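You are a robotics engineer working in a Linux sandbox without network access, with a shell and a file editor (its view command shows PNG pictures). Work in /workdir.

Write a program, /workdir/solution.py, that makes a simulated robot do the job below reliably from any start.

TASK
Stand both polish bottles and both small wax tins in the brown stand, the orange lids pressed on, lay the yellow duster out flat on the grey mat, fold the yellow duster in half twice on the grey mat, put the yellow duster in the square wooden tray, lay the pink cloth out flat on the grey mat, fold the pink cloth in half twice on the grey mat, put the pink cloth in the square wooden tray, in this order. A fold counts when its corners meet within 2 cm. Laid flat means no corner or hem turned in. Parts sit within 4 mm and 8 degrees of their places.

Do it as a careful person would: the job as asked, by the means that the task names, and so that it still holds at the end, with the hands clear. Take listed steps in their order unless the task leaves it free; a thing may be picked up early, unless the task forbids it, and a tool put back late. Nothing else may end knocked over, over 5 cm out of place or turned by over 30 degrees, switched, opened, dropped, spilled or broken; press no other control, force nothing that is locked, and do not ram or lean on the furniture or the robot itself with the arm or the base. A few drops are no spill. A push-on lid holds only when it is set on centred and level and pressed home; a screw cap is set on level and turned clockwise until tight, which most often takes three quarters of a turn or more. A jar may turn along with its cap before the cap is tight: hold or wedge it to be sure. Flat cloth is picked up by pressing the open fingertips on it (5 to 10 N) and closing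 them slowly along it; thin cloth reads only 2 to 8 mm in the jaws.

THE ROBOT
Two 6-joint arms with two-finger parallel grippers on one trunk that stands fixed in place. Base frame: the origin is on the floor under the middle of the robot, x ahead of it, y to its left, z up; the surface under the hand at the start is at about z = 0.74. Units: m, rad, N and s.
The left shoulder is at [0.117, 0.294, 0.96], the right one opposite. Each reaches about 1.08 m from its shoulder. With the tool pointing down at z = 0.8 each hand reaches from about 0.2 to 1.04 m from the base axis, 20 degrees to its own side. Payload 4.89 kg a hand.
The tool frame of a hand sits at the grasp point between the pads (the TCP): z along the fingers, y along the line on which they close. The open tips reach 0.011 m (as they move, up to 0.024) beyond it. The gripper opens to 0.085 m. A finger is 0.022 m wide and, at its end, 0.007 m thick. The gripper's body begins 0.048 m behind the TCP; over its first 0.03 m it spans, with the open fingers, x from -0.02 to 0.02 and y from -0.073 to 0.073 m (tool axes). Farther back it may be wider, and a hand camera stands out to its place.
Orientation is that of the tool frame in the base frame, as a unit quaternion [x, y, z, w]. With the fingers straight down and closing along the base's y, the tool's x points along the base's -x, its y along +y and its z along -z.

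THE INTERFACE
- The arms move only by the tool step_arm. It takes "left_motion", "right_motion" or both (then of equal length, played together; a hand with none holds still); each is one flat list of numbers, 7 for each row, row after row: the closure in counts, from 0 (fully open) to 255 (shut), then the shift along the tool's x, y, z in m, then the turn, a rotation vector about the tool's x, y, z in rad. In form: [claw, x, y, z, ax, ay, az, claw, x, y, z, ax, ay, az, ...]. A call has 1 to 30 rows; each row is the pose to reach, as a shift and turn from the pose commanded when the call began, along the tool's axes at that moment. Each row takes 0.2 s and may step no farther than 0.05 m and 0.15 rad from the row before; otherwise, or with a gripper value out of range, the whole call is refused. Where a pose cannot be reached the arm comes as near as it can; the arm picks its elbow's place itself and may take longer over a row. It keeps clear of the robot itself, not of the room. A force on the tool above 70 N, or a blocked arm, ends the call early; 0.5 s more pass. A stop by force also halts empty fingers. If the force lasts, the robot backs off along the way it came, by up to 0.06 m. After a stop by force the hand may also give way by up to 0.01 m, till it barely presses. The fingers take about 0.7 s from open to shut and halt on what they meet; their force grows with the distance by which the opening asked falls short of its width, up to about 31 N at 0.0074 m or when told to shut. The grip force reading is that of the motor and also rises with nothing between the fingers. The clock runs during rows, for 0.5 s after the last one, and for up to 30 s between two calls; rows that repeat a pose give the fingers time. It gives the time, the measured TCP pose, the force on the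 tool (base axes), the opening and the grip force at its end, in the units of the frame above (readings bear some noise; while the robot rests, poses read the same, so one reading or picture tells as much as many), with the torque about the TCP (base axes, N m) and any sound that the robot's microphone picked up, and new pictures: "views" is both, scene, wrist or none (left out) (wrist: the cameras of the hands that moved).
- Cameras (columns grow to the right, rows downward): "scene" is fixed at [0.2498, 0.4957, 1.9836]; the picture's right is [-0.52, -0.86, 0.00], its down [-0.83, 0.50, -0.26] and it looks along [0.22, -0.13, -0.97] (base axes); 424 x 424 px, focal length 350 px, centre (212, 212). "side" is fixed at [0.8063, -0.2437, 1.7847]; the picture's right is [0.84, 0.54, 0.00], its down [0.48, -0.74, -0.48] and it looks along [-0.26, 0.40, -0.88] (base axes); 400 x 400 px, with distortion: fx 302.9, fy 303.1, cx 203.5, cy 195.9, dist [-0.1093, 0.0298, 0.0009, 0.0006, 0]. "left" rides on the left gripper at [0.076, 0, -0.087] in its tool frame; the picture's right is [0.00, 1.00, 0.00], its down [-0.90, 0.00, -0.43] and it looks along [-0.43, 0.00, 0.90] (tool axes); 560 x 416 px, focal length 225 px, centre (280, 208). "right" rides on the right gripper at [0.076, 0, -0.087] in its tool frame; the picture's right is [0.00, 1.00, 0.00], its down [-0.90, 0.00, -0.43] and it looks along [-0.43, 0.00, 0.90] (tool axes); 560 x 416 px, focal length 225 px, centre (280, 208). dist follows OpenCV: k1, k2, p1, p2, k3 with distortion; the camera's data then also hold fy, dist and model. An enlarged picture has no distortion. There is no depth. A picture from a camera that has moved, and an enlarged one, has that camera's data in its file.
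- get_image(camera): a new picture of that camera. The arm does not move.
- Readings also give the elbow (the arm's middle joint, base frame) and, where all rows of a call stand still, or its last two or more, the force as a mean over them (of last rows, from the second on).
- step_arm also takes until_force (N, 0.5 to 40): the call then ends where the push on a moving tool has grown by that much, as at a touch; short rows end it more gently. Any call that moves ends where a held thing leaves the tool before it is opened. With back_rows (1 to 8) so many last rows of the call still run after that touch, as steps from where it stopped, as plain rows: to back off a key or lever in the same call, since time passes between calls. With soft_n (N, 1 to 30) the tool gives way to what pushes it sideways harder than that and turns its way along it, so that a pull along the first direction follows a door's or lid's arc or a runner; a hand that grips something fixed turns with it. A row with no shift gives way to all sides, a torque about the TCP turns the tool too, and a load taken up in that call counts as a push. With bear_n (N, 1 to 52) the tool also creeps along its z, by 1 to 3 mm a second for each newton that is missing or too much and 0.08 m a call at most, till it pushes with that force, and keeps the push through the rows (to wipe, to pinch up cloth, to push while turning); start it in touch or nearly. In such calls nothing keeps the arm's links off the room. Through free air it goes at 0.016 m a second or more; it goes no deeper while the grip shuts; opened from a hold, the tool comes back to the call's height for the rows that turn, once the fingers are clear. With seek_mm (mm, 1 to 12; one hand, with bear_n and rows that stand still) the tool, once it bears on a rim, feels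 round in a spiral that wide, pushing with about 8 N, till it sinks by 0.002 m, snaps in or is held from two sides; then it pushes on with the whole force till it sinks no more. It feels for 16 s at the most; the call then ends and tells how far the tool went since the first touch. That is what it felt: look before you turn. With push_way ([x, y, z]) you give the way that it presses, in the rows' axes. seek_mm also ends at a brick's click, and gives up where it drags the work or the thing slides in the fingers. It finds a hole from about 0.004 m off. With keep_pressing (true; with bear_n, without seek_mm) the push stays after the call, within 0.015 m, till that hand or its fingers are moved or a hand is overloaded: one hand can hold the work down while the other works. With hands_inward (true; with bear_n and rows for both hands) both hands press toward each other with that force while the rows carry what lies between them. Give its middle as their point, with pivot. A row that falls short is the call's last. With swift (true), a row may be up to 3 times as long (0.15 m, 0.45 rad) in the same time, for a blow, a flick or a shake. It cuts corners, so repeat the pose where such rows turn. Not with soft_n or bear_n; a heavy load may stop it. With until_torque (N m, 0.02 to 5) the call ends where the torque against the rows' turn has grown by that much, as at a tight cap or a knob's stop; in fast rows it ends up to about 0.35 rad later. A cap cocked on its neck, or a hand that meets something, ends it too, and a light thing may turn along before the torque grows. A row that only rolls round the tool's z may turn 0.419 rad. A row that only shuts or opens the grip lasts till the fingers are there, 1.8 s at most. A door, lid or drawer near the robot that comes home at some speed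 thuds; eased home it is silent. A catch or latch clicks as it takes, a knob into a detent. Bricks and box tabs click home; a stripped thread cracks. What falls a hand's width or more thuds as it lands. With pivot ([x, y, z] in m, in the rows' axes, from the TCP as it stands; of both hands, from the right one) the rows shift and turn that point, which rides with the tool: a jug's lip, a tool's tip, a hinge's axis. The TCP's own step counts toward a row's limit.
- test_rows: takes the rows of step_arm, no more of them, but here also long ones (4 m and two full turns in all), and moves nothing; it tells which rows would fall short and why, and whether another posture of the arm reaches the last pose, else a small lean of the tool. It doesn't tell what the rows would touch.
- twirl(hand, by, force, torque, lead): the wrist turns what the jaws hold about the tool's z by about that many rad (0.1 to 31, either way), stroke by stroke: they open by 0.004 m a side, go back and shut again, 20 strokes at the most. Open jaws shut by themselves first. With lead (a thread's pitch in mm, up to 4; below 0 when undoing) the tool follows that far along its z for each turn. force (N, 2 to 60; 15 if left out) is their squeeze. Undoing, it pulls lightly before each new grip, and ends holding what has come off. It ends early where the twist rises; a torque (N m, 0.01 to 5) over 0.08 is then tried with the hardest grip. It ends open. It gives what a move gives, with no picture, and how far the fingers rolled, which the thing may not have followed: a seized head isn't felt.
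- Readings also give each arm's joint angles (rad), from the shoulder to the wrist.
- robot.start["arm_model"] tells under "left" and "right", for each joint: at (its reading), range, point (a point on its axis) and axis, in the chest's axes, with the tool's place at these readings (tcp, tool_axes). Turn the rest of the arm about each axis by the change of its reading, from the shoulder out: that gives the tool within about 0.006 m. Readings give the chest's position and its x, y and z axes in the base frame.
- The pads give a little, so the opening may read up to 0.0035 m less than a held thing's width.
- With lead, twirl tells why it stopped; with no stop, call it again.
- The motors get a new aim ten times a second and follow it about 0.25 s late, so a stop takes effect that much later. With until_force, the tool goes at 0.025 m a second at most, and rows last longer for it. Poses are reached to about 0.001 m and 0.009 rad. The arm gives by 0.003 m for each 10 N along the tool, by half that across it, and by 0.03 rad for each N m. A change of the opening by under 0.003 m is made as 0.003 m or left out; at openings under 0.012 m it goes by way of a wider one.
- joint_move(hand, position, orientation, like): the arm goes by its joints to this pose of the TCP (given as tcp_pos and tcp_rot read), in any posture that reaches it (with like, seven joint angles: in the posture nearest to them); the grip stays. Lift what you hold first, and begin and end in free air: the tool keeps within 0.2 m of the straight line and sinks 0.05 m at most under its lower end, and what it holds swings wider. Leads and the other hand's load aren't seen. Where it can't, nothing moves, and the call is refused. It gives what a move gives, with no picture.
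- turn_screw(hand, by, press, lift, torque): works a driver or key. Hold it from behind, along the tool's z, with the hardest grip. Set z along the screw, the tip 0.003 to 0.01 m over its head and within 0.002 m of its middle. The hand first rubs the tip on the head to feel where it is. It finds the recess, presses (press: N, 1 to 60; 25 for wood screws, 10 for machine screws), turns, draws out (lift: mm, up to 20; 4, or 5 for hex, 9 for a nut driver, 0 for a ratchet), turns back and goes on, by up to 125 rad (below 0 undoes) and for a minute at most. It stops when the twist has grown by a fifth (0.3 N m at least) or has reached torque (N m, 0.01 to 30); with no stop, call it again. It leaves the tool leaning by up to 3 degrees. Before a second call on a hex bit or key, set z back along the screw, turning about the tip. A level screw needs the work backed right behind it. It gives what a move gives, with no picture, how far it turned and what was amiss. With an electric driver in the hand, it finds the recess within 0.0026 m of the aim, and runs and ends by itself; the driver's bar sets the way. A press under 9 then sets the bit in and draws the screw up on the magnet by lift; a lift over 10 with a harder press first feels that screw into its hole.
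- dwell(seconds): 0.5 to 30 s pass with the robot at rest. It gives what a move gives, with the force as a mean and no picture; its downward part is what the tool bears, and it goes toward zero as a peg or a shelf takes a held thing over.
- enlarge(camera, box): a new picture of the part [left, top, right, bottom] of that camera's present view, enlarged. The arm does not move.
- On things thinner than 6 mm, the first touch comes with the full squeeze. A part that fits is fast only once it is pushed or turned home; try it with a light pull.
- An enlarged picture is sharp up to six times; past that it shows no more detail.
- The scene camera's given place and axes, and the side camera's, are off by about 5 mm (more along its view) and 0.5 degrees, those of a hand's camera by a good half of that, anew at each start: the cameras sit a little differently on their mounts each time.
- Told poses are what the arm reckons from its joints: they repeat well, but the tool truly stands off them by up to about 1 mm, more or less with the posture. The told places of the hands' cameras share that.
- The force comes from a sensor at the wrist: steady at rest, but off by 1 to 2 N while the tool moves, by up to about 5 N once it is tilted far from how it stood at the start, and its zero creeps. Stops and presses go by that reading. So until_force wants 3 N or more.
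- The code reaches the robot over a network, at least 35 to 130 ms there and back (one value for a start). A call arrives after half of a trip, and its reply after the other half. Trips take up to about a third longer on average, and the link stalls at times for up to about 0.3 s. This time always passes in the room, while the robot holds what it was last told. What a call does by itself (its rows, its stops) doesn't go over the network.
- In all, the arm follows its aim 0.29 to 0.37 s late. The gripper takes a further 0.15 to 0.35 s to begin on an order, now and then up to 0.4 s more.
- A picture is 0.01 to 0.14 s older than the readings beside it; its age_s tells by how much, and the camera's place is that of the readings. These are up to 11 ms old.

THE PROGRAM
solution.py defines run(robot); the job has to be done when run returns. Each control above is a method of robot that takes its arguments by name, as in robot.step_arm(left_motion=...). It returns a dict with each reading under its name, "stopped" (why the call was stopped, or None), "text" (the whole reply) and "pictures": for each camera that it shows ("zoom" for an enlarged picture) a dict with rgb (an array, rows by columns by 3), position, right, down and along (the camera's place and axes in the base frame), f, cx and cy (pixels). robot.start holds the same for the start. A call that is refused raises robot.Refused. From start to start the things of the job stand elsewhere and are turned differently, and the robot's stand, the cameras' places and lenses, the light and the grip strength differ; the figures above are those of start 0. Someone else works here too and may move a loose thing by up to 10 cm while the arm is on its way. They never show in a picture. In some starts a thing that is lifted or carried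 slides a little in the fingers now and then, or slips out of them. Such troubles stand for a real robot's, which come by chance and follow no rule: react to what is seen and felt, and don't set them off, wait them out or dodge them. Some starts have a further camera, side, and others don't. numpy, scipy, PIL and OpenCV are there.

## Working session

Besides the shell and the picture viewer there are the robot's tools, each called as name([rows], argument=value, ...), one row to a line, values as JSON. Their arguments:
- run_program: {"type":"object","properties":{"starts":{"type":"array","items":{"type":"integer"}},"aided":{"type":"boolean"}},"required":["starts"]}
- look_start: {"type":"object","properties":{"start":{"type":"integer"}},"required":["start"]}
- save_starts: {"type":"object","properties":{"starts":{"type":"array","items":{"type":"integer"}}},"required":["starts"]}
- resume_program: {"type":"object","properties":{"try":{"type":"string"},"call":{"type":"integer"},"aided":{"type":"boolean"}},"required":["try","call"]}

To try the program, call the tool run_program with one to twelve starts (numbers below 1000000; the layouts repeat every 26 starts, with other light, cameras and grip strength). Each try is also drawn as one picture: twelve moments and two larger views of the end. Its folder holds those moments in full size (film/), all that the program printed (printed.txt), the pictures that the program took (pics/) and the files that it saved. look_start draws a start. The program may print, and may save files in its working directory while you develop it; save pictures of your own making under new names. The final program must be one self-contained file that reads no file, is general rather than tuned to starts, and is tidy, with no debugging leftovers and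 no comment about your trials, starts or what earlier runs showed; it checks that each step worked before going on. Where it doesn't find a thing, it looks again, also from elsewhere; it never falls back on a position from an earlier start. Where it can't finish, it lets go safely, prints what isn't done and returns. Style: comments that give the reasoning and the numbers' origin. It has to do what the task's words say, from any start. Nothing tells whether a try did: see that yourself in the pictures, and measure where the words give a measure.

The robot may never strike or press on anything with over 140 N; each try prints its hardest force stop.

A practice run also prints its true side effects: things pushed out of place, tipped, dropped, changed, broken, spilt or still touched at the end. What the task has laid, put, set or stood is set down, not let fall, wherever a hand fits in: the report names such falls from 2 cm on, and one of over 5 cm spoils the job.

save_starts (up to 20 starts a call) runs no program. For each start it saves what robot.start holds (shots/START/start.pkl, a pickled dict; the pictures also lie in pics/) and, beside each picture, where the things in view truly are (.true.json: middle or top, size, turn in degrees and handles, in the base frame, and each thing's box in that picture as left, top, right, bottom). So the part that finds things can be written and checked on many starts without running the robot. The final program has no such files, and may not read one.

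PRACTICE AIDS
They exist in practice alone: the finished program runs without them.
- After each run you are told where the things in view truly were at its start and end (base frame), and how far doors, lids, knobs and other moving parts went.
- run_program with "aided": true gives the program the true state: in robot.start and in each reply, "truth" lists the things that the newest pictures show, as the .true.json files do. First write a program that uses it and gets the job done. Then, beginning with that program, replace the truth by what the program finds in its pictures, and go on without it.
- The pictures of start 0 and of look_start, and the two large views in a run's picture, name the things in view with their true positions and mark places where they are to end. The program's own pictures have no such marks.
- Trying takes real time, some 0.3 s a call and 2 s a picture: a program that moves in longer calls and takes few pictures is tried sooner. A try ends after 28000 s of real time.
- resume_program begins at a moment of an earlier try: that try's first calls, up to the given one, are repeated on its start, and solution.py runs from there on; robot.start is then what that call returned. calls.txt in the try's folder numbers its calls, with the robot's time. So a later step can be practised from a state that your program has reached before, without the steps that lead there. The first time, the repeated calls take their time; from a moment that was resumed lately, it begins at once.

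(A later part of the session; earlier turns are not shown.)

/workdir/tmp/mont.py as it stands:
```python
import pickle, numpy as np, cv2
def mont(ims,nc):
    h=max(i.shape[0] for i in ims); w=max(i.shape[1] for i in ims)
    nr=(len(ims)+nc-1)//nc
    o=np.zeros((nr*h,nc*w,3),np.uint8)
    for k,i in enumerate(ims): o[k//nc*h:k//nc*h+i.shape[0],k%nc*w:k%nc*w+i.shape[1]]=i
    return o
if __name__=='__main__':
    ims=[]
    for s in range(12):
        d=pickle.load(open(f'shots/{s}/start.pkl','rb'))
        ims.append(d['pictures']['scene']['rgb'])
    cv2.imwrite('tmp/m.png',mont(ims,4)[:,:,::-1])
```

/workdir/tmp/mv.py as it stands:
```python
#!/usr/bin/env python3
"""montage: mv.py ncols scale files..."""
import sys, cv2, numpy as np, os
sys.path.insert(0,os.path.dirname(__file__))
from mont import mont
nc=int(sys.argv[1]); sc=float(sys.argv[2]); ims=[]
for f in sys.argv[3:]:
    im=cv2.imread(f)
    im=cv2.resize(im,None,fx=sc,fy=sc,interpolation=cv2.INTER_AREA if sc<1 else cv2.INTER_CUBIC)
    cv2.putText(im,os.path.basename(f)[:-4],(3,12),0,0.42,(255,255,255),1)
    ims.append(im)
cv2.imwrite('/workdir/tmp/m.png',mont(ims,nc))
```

```bash
cd /workdir; grep -hvE "plans|travel" runs/06[67]_start157/log.txt | cut -c1-220; python3 tmp/mv.py 7 0.75 runs/066_start157/peek* runs/066_start157/snap* runs/067_start157/peek* runs/067_start157/snap*
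```

```text
PLEAT tip 1.1 [-1.  0.] 0.01 {'left': array([-1.58, -0.  , -0.35]), 'right': array([1.56, 0.  , 0.35])}
P {'strokes': [(0.044, 0.028), (0.05, 0.016)], 'F': 6, 'closed': 0.03, 'open': 0.018}
    @ risen [[-144, 16, 10], [135, 23, 5], [140, 22, 5], [-139, 12, 11]]
    @ pressed [[-149, 13, 9], [136, 23, 5], [141, 23, 5], [-144, 10, 11]]
    @ risen [[-135, 11, 10], [124, 20, 4], [126, 22, 6], [-128, 9, 10]]
  shut [(0.7471, 0.0036), (0.7469, 0.004)]
  lifted [(0.0036, 25.9), (0.0036, 29.4)]
    @ lifted [[-125, 6, 12], [111, 15, 4], [113, 17, 6], [-107, 9, 8]]
    @ up [[-17, -1, 49], [5, 15, 74], [6, 18, 73], [-18, 7, 70]]
  laid 310.8 [0.0036, 0.0036]
    @ laid [[-139, -3, 9], [-113, 19, 1], [-105, 22, 3], [-119, 12, 10]]
END [[20, 16, 9], [-5, -7, 1], [-14, -10, 3], [0, 0, 11]] E2 43 xy 42
PLEAT tip 1.1 [-1.  0.] 0.01 {'left': array([-1.58, -0.  , -0.35]), 'right': array([1.56, 0.  , 0.35])}
P {'strokes': [(0.08, 0)], 'F': 6, 'closed': 0.03, 'open': 0.018}
    @ risen [[-113, 20, 11], [110, 21, 4], [111, 24, 5], [-103, 19, 8]]
  shut [(0.7424, 0.0064), (0.7452, 0.006)]
  lifted [(0.006, 18.4), (0.0048, 33.8)]
    @ lifted [[-108, 21, 10], [106, 20, 6], [98, 27, 4], [-97, 21, 7]]
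    @ up [[-15, 20, 71], [12, 15, 73], [9, 19, 78], [-16, 23, 89]]
  laid 307.0 [0.0048, 0.0044]
    @ laid [[-117, 13, 16], [-115, 17, 1], [-97, 23, 4], [-99, 22, 13]]
END [[10, 6, 17], [8, 2, 1], [-10, -4, 4], [-7, -3, 13]] E2 26 xy 22
```

View /workdir/tmp/m.png

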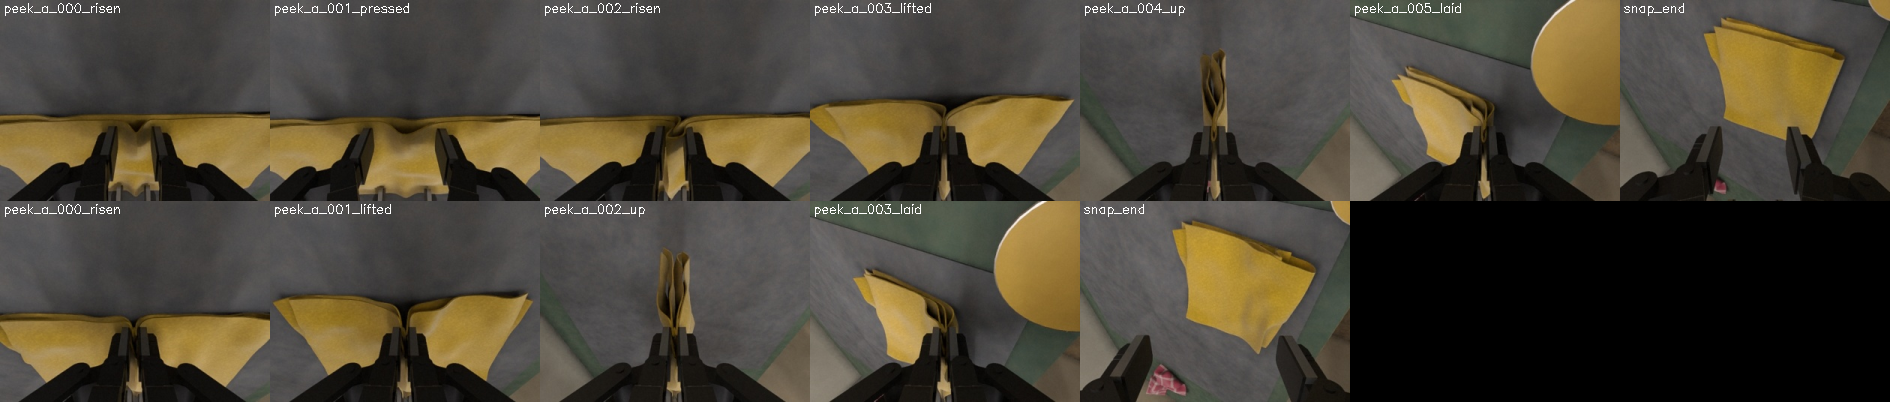

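```bash
cd /workdir; ls; wc -l src/*; cat build.sh; cat dev.sh; cat tmp/go3.sh; cat exp/k3.py; cat exp/lab2.py
```

```text
__pycache__
build.sh
dev.sh
exp
log.txt
old
over_p00.pkl
pics
runs
shots
solution.py
src
start0
tmp
    74 src/00_head.py
   172 src/10_arms.py
   186 src/20_camera.py
   276 src/30_rig.py
   339 src/40_parts.py
   270 src/50_scan.py
   348 src/55_hands.py
   621 src/60_cloth.py
    33 src/90_run.py
  2319 total
#!/bin/bash
# ./build.sh exp/x.py : dev build with that main;  ./build.sh dev : real main with logs;  ./build.sh final
cd /workdir
case "$1" in
 final) cat src/*.py | grep -v '# dev$' | python3 -c "
import sys,re
s=sys.stdin.read(); s=re.sub(r'\n{4,}','\n\n\n',s); print(s.rstrip())" > solution.py ;;
 dev) cat src/*.py > solution.py ;;
 *) cat src/*.py "$@" > solution.py ;;
esac
python3 -m py_compile solution.py && cp solution.py tmp/sol.py
#!/bin/bash
# ./dev.sh "noparts=1, limit=1800"
cd /workdir; echo "V.update($1)" > tmp/v.py; ./build.sh tmp/v.py
#!/bin/bash
cd /workdir; (cat exp/lab2.py $1; echo "P = $2"; python3 -c "print('PKL =', open('runs/${3:-063_start157}/rig.pkl','rb').read())") > tmp/x.py; ./build.sh tmp/x.py


def pinch2(self, plan):
    rig = self.rig; hands = list(plan.starts); F = P['F']
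    self.hover(plan, P['strokes'][0][0])
    for n, (a, b) in enumerate(P['strokes']):
        if n:
            rig.move({h: [np.r_[raised(rig.pose(h), 0.009), g] for g in (rig.opening[h], a, a)] for h in hands}, despite_loss=True)
        self.press(plan.starts, F)
        if n: self.peek(plan, 'pressed')
        rig.move({h: [np.r_[rig.pose(h), g] for g in np.linspace(a, b, 5)[1:]] for h in hands}, despite_loss=True, bear_n=F)
        self.peek(plan, 'risen')
    if b:
        rig.move({h: [np.r_[raised(rig.pose(h), P.get('ease', 0.004)), g] for g in (b, b, b / 2, 0, 0)] for h in hands}, despite_loss=True)
    note('  shut', [(float(self.tips(h)[2].round(4)), rig.gap(h)) for h in hands])
    self.go({hand: [raised(self.tips(hand), z) for z in (0.004, 0.008, 0.012, 0.025)] for hand in hands})
    note('  lifted', [(rig.gap(h), rig.state[h + '_grip_force']) for h in hands])
    self.peek(plan, 'lifted')
Hands.pinch = pinch2


def run(robot):
    lab = Lab(robot, PKL, YELLOW, (0.65, 0.19)); c, rig, hands = lab.c, lab.rig, lab.hands
    c.open_side = np.array([0, -1.0]); V['tag'] = 'a'
    t = np.array([[0.798, 0.11], [0.501, 0.114]]); mid = t.mean(axis=0); along = unit(t[0] - t[1]); inward = across(along)
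    mid = mid + P.get('off', 0) * along; gap = P['strokes'][0][0]
    grips = [Grip(mid + (0.157 - P['closed']) * inward + P.get('skew', 0) * along, along, gap, P['F'], pleat=1),
             Grip(mid + P['open'] * inward, along, gap, P['F'], pleat=1)]
    plan = lab.pleat(None, grips, SHORT, (2,), c.packet_site, tips=P.get('tips', (1.1, 0.9, 0.6, 0)))
    plan.grips[RIGHT].upright = True
    c.show = lambda *a: None
    note('P', P)
    lab.do(None, plan)
    cs = lab.corners(RIGHT, 'end'); d = np.linalg.norm(cs[:, None] - cs, axis=2); d2 = np.linalg.norm(cs[:, None, :2] - cs[:, :2], axis=2)
    note('END', ((cs - [*cs[:, :2].mean(axis=0), MAT_Z]) * 1000).round().astype(int).tolist(), 'E2 %.0f xy %.0f' % (d.max() * 1000, d2.max() * 1000))


class Lab:
    def __init__(self, robot, pkl, fabric, place):
        self.rig = rig = Rig(robot)
        rig.mount, rig.grey, rig.mat = pickle.loads(pkl)
        rig.corner = rig.mat + WALLS
        for h in HANDS: rig.opening[h] = min(JAW, rig.gap(h))
        st = rig.mat + [-0.015, -0.411]
        rig.keep_clear_of('stand', st, way(np.pi / 2), STAND_HALF, SEAT[LID] + LID.height)
        self.hands = Hands(rig); self.tray = Tray(rig); self.tray.along = way(np.pi / 2)
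        self.c = Cloth(rig, self.hands, self.tray, fabric); self.c.place = np.array(place)

    def corners(self, hand, tag=None):
        im = self.rig.look(hand, [130, 90, 430, 312]).rgb[:, :, ::-1]
        if tag: cv2.imwrite('snap_%s.jpg' % tag, cv2.resize(im, (360, 268), interpolation=cv2.INTER_AREA))
        t = next((t for t in self.rig.truth or [] if t['name'] == self.c.fabric.name), None)
        return np.array(t['own_corners'])

    def pleat(self, scan, grips, length, quarters, site, tips=(1.1, 0.9, 0.6, 0), drags=(0.11, 0.08)):
        c, hands = self.c, self.hands
        for tip in tips:
            def options():
                for k, drag in itertools.product(quarters, drags):
                    pull, curve = way(k * np.pi / 2), lay_curve(length / 2 - 0.018, drag)
                    line = c.line(curve, pull, site - drag / 2 * pull)
                    sets = [dict(zip(HANDS, o)) for o in (grips, grips[::-1])] if len(grips) == 2 else [{h: grips[0]} for h in HANDS]
                    for gs in sets:
                        for handicap, plan in hands.hangs(gs, curve, dist(grips[0].xy, grips[-1].xy), line, pull, tip=tip):
                            yield handicap + 8 * (0.11 - drag), plan
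            plan = hands.easiest(options())
            if plan: break
        note('PLEAT', 'tip', tip, plan.pull.round(2), round(plan.turn, 2), {h: q[3:].round(2) for h, q in plan.starts.items()})
        return plan

    def do(self, scan, plan):
        c, hands = self.c, self.hands
        V['peek'] = True
        c.lift(scan, plan); hands.peek(plan, 'up')
        hands.go({hand: path[:3] for hand, path in plan.down.items()}, 0.015)
        hands.go({hand: path[3:] for hand, path in plan.down.items()}, 0.03)
        hands.release(plan)
        c.place = np.mean([p[-1][:2] for p in plan.down.values()], axis=0) - 0.06 * plan.pull
        c.open_side = -plan.pull

    def fold1(self, scan, gap=0.046, inset=0.014):
        k = int(scan.hems[1].length + scan.hems[3].length > scan.hems[0].length + scan.hems[2].length)
        grips = [Grip(hem.at(hem.length / 2) + inset * hem.inward, hem.along, gap, pleat=PLEAT) for hem in scan.hems[k::2]]
        plan = self.pleat(scan, grips, LONG, (1, 3), self.c.strip_site)
        cs = np.array(self.c.truth['own_corners'])
        self.below = (cs[:, :2] - scan.middle) @ turned(plan.pull, -plan.turn) > 0
        self.do(scan, plan)
        return plan
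```

```bash
cd /workdir; cat src/55_hands.py
```

```text
# ---------------------------------------------------------------------------------------------
# Moves with cloth. Their poses give the fingertips: their middle, and their lowest edge's height.
# ---------------------------------------------------------------------------------------------
TIPS = tip_reach(0.0)
BLADE = 0.029           # pushed at its edge, the cloth stands up in the jaws from about this far in
PLEAT = 0.016           # the jaws' opening at which a pleat has risen fully
TUCK = 0.037            # pinned this far in, it buckles into a pleat, and the hem itself stays flat
RELEASE_Z = 0.016       # let go this high, a fingertip meets the standing hem with some leverage
# Shut on nothing the jaws read up to 1.2 mm; on one layer from 1.6, on two 2.3, on four 3.2 mm.
ONE_LAYER, FOUR_LAYERS = 0.0014, 0.0029
V = dict()  # dev


@dataclass
class Grip:
    """A pinch: the middle of the open jaws, and the line of closing, which points into the cloth."""
    xy: np.ndarray
    inward: np.ndarray
    gap: float
    force: float = 6.0      # with which the fingertips bear down
    tilt: float = 0.0       # the inner finger is the lower one by this angle
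    least: float = ONE_LAYER    # what the shut jaws have to read
    pinned: bool = False    # whether the inner finger stays put while the jaws shut
    pleat: float = 0.0      # with both fingers on flat cloth: the opening at which the pleat stands
    upright: bool = False   # whether it is for the other hand to lean out of the way

    @property
    def held(self):
        """The point of the cloth that comes to lie at the fingertips."""
        return self.xy + self.gap / 2 * self.inward


def edge_grip(edge, inward, depth=BLADE, **options):
    """One finger comes down on the cloth and the other on the mat, 7 mm off the edge."""
    gap = depth + 0.007
    return Grip(edge + (depth - gap / 2) * inward, inward, gap, **options)


def tuck_grip(edge, inward, layers=1, depth=TUCK, **options):
    """The outer finger is the lower one by what the pressed layers are thick, so it gets them all."""
    return edge_grip(edge, inward, depth, tilt=-0.001 * layers / (depth + 0.014), pinned=True, **options)


def sole(poses, gap):
    """How far the lowest edge of leaning fingertips lies under their middle."""
    return np.abs(frames(poses)[:, 2, :2]) @ [0.011, gap / 2 + 0.007]


def lay_curve(length, drag):
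    """(ground covered, height) for laying down a cloth that hangs this long.

    At first the lower edge just trails, which unrolls it.
    """
    return np.array([[0, length + 0.025], [0.2 * drag, length - 0.003], [drag, 0.9 * length],
                     [0.4 * length + 0.92 * drag, 0.54 * length + 0.011],
                     [length + 0.8 * drag, RELEASE_Z + 0.012], [length + drag + 0.005, RELEASE_Z]])


def fold_curve(length):
    """The same for halving a cloth of this length that hangs from one end.

    The hands go backward till the lower half lies, and then forward over it on an arc about the
    fold. So the held end keeps its face up: one that is turned over in the jaws stays bent.
    """
    hung, half, drag = length - TUCK, length / 2, 0.07
    out = [[0, hung + 0.025], [-0.2 * drag, hung - 0.003], [-drag, 0.9 * hung],
           [-drag - 0.55 * half, hung - 0.62 * half], [-drag - 0.95 * half, hung - 0.95 * half]]
    end = np.array([-0.014 - TUCK, RELEASE_Z + 0.002])      # the free end is dragged along by 14 mm
    back = [end + (out[-1] - end) * left for left in ((0.7, 0.88), (0.4, 0.6), (0.15, 0.25), (0, 0))]
    return np.array(out + back)


@dataclass
class Plan:
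    """A move with cloth for one hand or two: from the pinches up, and then down to the release."""
    grips: dict
    starts: dict
    up: dict
    down: dict
    pull: np.ndarray        # the way that the hands go at the end
    turn: float = 0.0       # by how much the cloth is turned on the way
    hem: bool = False       # whether a hem is held, which has to be stroked down at the end

    def leads(self, side):
        """Whether that side of the cloth, as it lies now, is to the fore on the way down."""
        return turned(side, self.turn) @ self.pull > 0

    def stroke(self, end, floor=MAT_Z):
        """A hem keeps the bend that it had in the jaws; the rear finger lays it over and presses it."""
        half = max(grip.gap for grip in self.grips.values()) / 2
        return [at_height(shifted(end, (half + run) * self.pull), floor + z)
                for run, z in ((0, RELEASE_Z - 0.003), (0.010, 0.008), (0.015, 0.004), (0.015, -0.006))]

    def whole(self):
        """All its poses, from a place over and beside the pinches on. Two hands may not get any
        farther apart than they began, so their way down is gone through that way as well."""
        paths = {}
        for hand, start in self.starts.items():
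            down = [*self.down[hand], *(self.stroke(self.down[hand][-1])[2:3] if self.hem else [])]
            paths[hand] = [*self.approach(hand), start, *self.up[hand], *down]
            if len(self.starts) == 2 and self.widening() > 0.01:
                paths[hand] += list(shifted(down[::-1], self.up[hand][-1][:2] - down[0][:2]))
        return paths

    def widening(self):
        return dist(self.down[LEFT][0][:2], self.down[RIGHT][0][:2]) - dist(self.starts[LEFT][:2], self.starts[RIGHT][:2])

    def approach(self, hand):
        outward = self.starts[hand][:2] - np.mean([q[:2] for q in self.starts.values()], axis=0)
        aside = unit(outward) * np.clip(0.13 - np.linalg.norm(outward), 0, 0.05)
        return shifted(raised(self.starts[hand], 0.11), aside), raised(self.starts[hand], 0.05)


class Hands:
    """Plans such moves and carries them out."""

    def __init__(self, rig):
        self.rig = rig
        self.chance = np.random.default_rng(0)      # varies near-equal choices, so no dead end repeats

    # ----- planning

    def pinch_poses(self, hand, grip, turn=0.0, lean=(0, 0)):
        """The fingertips' poses for a grip, either way round. They lean as near as they can to
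        lean, but only about the line of closing, so that both tips stay on the ground."""
        neutral = heading(hand, grip.xy) - turn / 2
        first = neutral + wrap(bearing(grip.inward) - np.pi / 2 - neutral, np.pi)
        found = []
        for yaw in (first, first - np.pi * np.sign(first - neutral + 1e-9)):
            leans = way(yaw) @ lean + np.array([0, 1, -1, 2, -2, 3, -3, 4, -4, 5, -5]) * 0.11
            poses = np.array([pose(grip.xy, MAT_Z, yaw, by * way(yaw) - grip.tilt * grip.inward)
                              for by in leans if abs(by) < 0.6])
            arms = [Posture(hand, backed(q, TIPS)) for q in (poses, raised(poses, 0.05))]
            good = np.all([arm.in_reach() for arm in arms], axis=0)
            good &= arms[0].room(self.rig.corner, self.rig.boxes.values()) > 0.006
            found += list(poses[good][:1])
        return found

    def tool_paths(self, paths, step, gap=None):
        """Dense paths of the TCPs for waypoints of the fingertips."""
        dense = {hand: within_reach(hand, path, TIPS) for hand, path in blend(paths, step).items()}
        for hand, path in dense.items():
            path[:, 2] += sole(path, self.rig.opening[hand] if gap is None else gap)
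        return dense

    def strain(self, plan):
        """What speaks against a plan: lean, wrist roll, or no room at all."""
        dense = self.tool_paths(plan.whole(), 0.09, 0.0)
        if self.rig.clearance(dense, {hand: self.rig.park(hand) for hand in HANDS}) < 0.006:
            return np.inf
        leans = [np.linalg.norm(path[:, 4:], axis=1).max() for path in dense.values()]
        rolls = [np.abs(Posture(hand, path).roll).max() for hand, path in dense.items()]
        return sum(leans) + 2 * max(0, max(leans) - 0.5) + 0.1 * sum(rolls)

    def easiest(self, options):
        """Of (handicap, plan) pairs the plan with the least handicap and strain, or None."""
        ranked = []
        for handicap, plan in options:
            least = sum(np.linalg.norm(q[4:]) + 0.1 * max(abs(heading(hand, p) - p[3]) for p in (q, plan.down[hand][-1]))
                        for hand, q in plan.starts.items())
            handicap += 0.05 * self.chance.normal()
            ranked.append((handicap + least, handicap, plan))
        best = (np.inf, None)
        for bound, handicap, plan in sorted(ranked, key=lambda option: option[0])[:120]:
            if bound < best[0]:
                best = min(best, (handicap + self.strain(plan), plan), key=lambda option: option[0])
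        note('  plans', len(ranked), round(best[0], 2))  # dev
        return best[1]

    def slides(self, grip, slide, turn=0.0):
        """Ways for either hand to bear on the cloth at the grip, turn it and slide it along the ground."""
        for hand in HANDS:
            for start in self.pinch_poses(hand, grip, turn):
                path = [pose(grip.xy, MAT_Z, start[3] + by, turned(start[4:], by)) for by in (turn / 2, turn) if turn]
                path.append(shifted(path[-1] if turn else start, slide))
                # A lean along the line of closing, for the sake of reach, would lift one fingertip.
                rock = np.abs((within_reach(hand, path, TIPS) - path)[:, 4:] @ turned(grip.inward, turn)).max()
                yield 0.6 * dist(self.rig.pose(hand)[:3], start[:3]) + 4 * rock, Plan(
                    {hand: grip}, {hand: start}, {hand: []}, {hand: path}, unit(slide), turn)

    def hangs(self, grips, curve, width, line, pull, steady=False, tip=0.0):
        """Ways to lift a cloth by the grips (given by hand), let it hang over line and lay it down
        by the curve along pull. Two hands end up abreast, width apart, and lean away from each
        other as need be. Steady ones keep the lean with which they pinched."""
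        middle = np.mean([grip.xy for grip in grips.values()], axis=0)
        if len(grips) == 2:
            now = bearing(grips[LEFT].xy - grips[RIGHT].xy)
            turns = [wrap(bearing(then) - now) for then in (across(pull), -across(pull))
                     if min(np.sin(now), then[1]) > -0.75]      # else the arms would cross
            turns = [turn for turn in turns if abs(turn) < 2.0]
            uneven = any(grip.upright for grip in grips.values())
            leans = [{hand: pair[0 if grips[hand].upright else 1] for hand in HANDS}
                     for pair in (((0, 0.44), (0.1, 0.46), (0.12, 0.56)) if uneven else ((0, 0), (0.2, 0.2), (0.35, 0.35)))]
        else:
            (hand, grip), = grips.items()
            now, turns, leans = 0, [wrap(bearing(pull) - bearing(sense * grip.inward)) for sense in (1, -1)], [{hand: 0}]
        for turn, apart in itertools.product(turns, leans):
            outs = {hand: (len(grips) - 1) * SIDE[hand] * way(now) for hand in grips}
            ways = [self.pinch_poses(hand, grip, turn, -apart[hand] * outs[hand]) for hand, grip in grips.items()]
            for starts in itertools.product(*ways):
                plan = Plan(grips, dict(zip(grips, starts)), {}, {}, pull, turn, hem=not any(grip.pleat for grip in grips.values()))
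                for hand, start in plan.starts.items():
                    grip, out = grips[hand], outs[hand]
                    lean = start[4:] + grip.tilt * grip.inward if steady else -apart[hand] * out
                    yaw = start[3] + turn - wrap(start[3] + turn - bearing(across(pull)), np.pi)
                    plan.up[hand] = [pose(middle + t * (line - middle) + dist(grip.xy, middle) * turned(out, t * turn),
                                          MAT_Z + (curve[0, 1] + 0.035 if t else 0.7 * curve[0, 1] + 0.012),
                                          start[3] + t * (yaw - start[3]), turned(lean, t * turn)) for t in np.linspace(0, 1, 7)]
                    plan.down[hand] = [tipped(pose(line + run * pull + width / 2 * turned(out, turn), MAT_Z + z, yaw, turned(lean, turn)),
                                              -tip * (1 if z > 0.04 else 0.5) * pull) for run, z in curve]
                yield 0.15 * abs(turn) + max(apart.values()), plan

    # ----- acting

    def tips(self, hand):
        q = self.rig.pose(hand)
        return raised(backed(q, -TIPS), -sole(q, self.rig.opening[hand])[0])

    def go(self, paths, step=0.04, **options):
        """Moves the fingertips on from where they are. A cloth that slips out is not chased: the
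        move ends as planned, over the mat, and the next look shows what has become of it."""
        paths = {hand: [self.tips(hand), *np.atleast_2d(path)] for hand, path in paths.items()}
        return self.rig.move(self.tool_paths(paths, step), step=0.049, despite_loss=True, **options)

    def hover(self, plan, gap):
        rig, hands = self.rig, list(plan.starts)
        goals = {hand: rig.park(hand) for hand in HANDS}
        goals.update({hand: within_reach(hand, plan.approach(hand)[0], TIPS) for hand in hands})
        rig.travel(goals, gap, floor=0.88)
        self.go({hand: plan.approach(hand)[1] for hand in hands})

    def press(self, poses, force):
        """Comes down on the cloth gently and bears on it."""
        rig = self.rig
        self.go({hand: raised(q, -0.004) for hand, q in poses.items()}, 0.005, until_force=4)
        if any(self.tips(hand)[2] > MAT_Z + 0.024 for hand in poses):
            raise Trouble('the fingers have met something above the cloth')
        rig.move({hand: rig.pose(hand) for hand in poses}, hold=2, despite_loss=True, bear_n=force)

    def closing(self, hand, grip):
        """Waypoints, with their openings, that shut the jaws slowly along the ground."""
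        here = self.rig.pose(hand)
        if grip.pleat:
            return [np.r_[here, gap] for gap in np.linspace(grip.gap, grip.pleat, 6)[1:]]
        if not grip.pinned:
            return [np.r_[here, gap] for gap in (*np.linspace(grip.gap, 0.01, 7)[1:], 0, 0)]
        middle, rows = backed(here, -tip_reach(grip.gap)), []
        for gap in (*np.linspace(grip.gap, 0.008, 10)[1:], 0.003, 0, 0):
            # The tilt grows as the fingers near each other, so that both keep their heights.
            tilt = grip.tilt * (grip.gap - max(gap, 0.008)) / (max(gap, 0.008) + 0.007)
            q = shifted(middle, (grip.gap - gap) / 2 * grip.inward) - np.r_[0, 0, 0, 0, tilt * grip.inward]
            rows.append(np.r_[backed(raised(q, sole(q, gap)[0] - sole(middle, grip.gap)[0]), tip_reach(gap)), gap])
        return rows

    def pinch(self, plan):
        """Presses the open fingertips down, shuts them slowly and checks the catch a little higher."""
        rig, grip = self.rig, next(iter(plan.grips.values()))
        self.hover(plan, grip.gap)
        self.press(plan.starts, grip.force)
        self.peek(plan, 'pressed')  # dev
        note('  bear', rig.state['time'], [(float(self.tips(h)[2].round(4)), float(rig.force(h)[2])) for h in plan.starts])  # dev
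        rig.move({hand: self.closing(hand, grip) for hand, grip in plan.grips.items()}, despite_loss=True, bear_n=grip.force)
        if grip.pleat: self.peek(plan, 'risen')  # dev
        if grip.pleat:      # it stands by now, and fingers that bore down any longer would drag it askew
            rig.move({hand: [np.r_[raised(rig.pose(hand), 0.001 + 0.0005 * grip.force), gap] for gap in (grip.pleat, grip.pleat, grip.pleat / 2, 0, 0)]
                      for hand in plan.starts}, despite_loss=True)
        note('  shut', rig.state['time'], [(float(self.tips(h)[2].round(4)), float(rig.force(h)[2]), rig.gap(h)) for h, g in plan.grips.items()])  # dev
        self.go({hand: [raised(self.tips(hand), z) for z in (0.004, 0.008, 0.012, 0.025)] for hand in plan.starts})
        note('  lifted', rig.state['time'], [(rig.gap(h), rig.state[h + '_grip_force']) for h in plan.starts])  # dev
        self.peek(plan, 'lifted')  # dev
        if any(rig.gap(hand) < grip.least for hand, grip in plan.grips.items()):
            self.go({hand: at_height(self.tips(hand), MAT_Z + RELEASE_Z) for hand in plan.starts})
            raise Trouble('a pinch caught too little')

    def peek(self, plan, tag=''):  # dev
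        if not V.get('peek'): return  # dev
        hand = next((h for h, g in plan.grips.items() if g.upright), list(plan.starts)[0]); im = self.rig.look(hand, [100, 60, 460, 328]).rgb[:, :, ::-1]  # dev
        cv2.imwrite('peek_%s_%03d_%s.jpg' % (V['tag'], V.setdefault('n', 0), tag), cv2.resize(im, (360, 268), interpolation=cv2.INTER_AREA)); V['n'] += 1  # dev
        t = next((t for t in self.rig.truth or [] if t['name'] == V.get('name')), None)  # dev
        mid = self.tips(hand)[:3] * [1, 1, 0] + [0, 0, MAT_Z]; ax = turned(plan.pull, -plan.turn) if tag in ('pressed', 'risen', 'lifted') else plan.pull  # dev
        if t: note('    @', tag, ((np.array(t['own_corners']) - mid) @ np.array([[*ax, 0], [*across(ax), 0], [0, 0, 1]]).T * 1000).round().astype(int).tolist())  # dev

    def stretch(self, plan):
        """Draws the hands apart till the cloth between them is taut, and fits the way down to that."""
        self.go({hand: at_height(plan.down[hand][0], self.tips(hand)[2]) for hand in HANDS}, 0.003, until_force=3)
        line = self.tips(LEFT)[:2] - self.tips(RIGHT)[:2]
        narrower = dist(plan.down[LEFT][0][:2], plan.down[RIGHT][0][:2]) - np.linalg.norm(line) + 0.003
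        note('  stretch', self.rig.state['time'], np.linalg.norm(line), narrower, [(self.rig.force(h), self.rig.gap(h)) for h in HANDS])  # dev
        for hand in HANDS:
            plan.down[hand] = shifted(plan.down[hand], -SIDE[hand] * narrower / 2 * unit(line))

    def release(self, plan, floor=MAT_Z):
        """Leaves what has been laid down on that level."""
        rig, hands = self.rig, list(plan.starts)
        note('  laid', rig.state['time'], [rig.gap(h) for h in hands])  # dev
        self.peek(plan, 'laid')  # dev
        rig.set_gap(hands, max(grip.gap for grip in plan.grips.values()), despite_loss=True)
        if plan.hem:
            self.go({hand: plan.stroke(self.tips(hand), floor) for hand in hands}, 0.005, until_force=4)
        rig.withdraw(hands, 0.09)

    def drag(self, plan):
        """Slides the cloth as it lies: the pads grip it better than the mat does."""
        (hand, grip), = plan.grips.items()
        self.hover(plan, grip.gap)
        self.press(plan.starts, grip.force)
        path = self.tool_paths({hand: [plan.starts[hand], *plan.down[hand]]}, 0.012)[hand]
        sunk = self.tips(hand)[2] - MAT_Z
        self.rig.move({hand: raised(path, sunk)}, despite_loss=True, bear_n=grip.force)
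        self.rig.withdraw([hand], 0.07)

    def iron(self, plan):
        """The inner finger pins the cloth and stays put; the outer one, as the jaws open and the
        hand follows, lays back what is turned over."""
        (hand, grip), = plan.grips.items()
        self.hover(plan, grip.gap)
        self.press(plan.starts, grip.force)
        start, rows = self.rig.pose(hand), []
        for run in np.arange(0.002, dist(plan.down[hand][-1][:2], grip.xy) + 0.0005, 0.002):
            gap = grip.gap + 2 * run
            rise = tip_reach(gap) - tip_reach(grip.gap) + np.sin(grip.tilt) * run
            rows.append(np.r_[backed(shifted(start, run * plan.pull), rise), gap])
        self.rig.move({hand: rows}, despite_loss=True, bear_n=grip.force)
        self.peek(plan)  # dev
        self.rig.withdraw([hand], 0.07)

    def let_go(self, safe):
        """After trouble: brings what may hang from the hands down toward a safe place, and leaves."""
        rig = self.rig
        shut = [hand for hand in HANDS if rig.opening[hand] < 0.01 and rig.gap(hand) >= ONE_LAYER]
        if shut and min(self.tips(hand)[2] for hand in shut) > MAT_Z + 0.04:
            to_safe = safe - np.mean([self.tips(hand)[:2] for hand in shut], axis=0)
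            for share in (1, 0.5, 0):
                over = {hand: shifted(self.tips(hand), share * to_safe) for hand in shut}
                paths = {hand: [self.tips(hand), q, at_height(q, MAT_Z + 0.03)] for hand, q in over.items()}
                if rig.clearance(self.tool_paths(paths, 0.04)) > -0.005:
                    with suppress(Trouble):
                        self.go({hand: path[1:] for hand, path in paths.items()})
                    break
        for hand in HANDS:
            with suppress(Trouble):
                if rig.opening[hand] < 0.03:
                    rig.set_gap([hand], 0.04, despite_loss=True)
            with suppress(Trouble):
                if rig.pose(hand)[2] < 0.85:
                    rig.withdraw([hand], 0.09)
```

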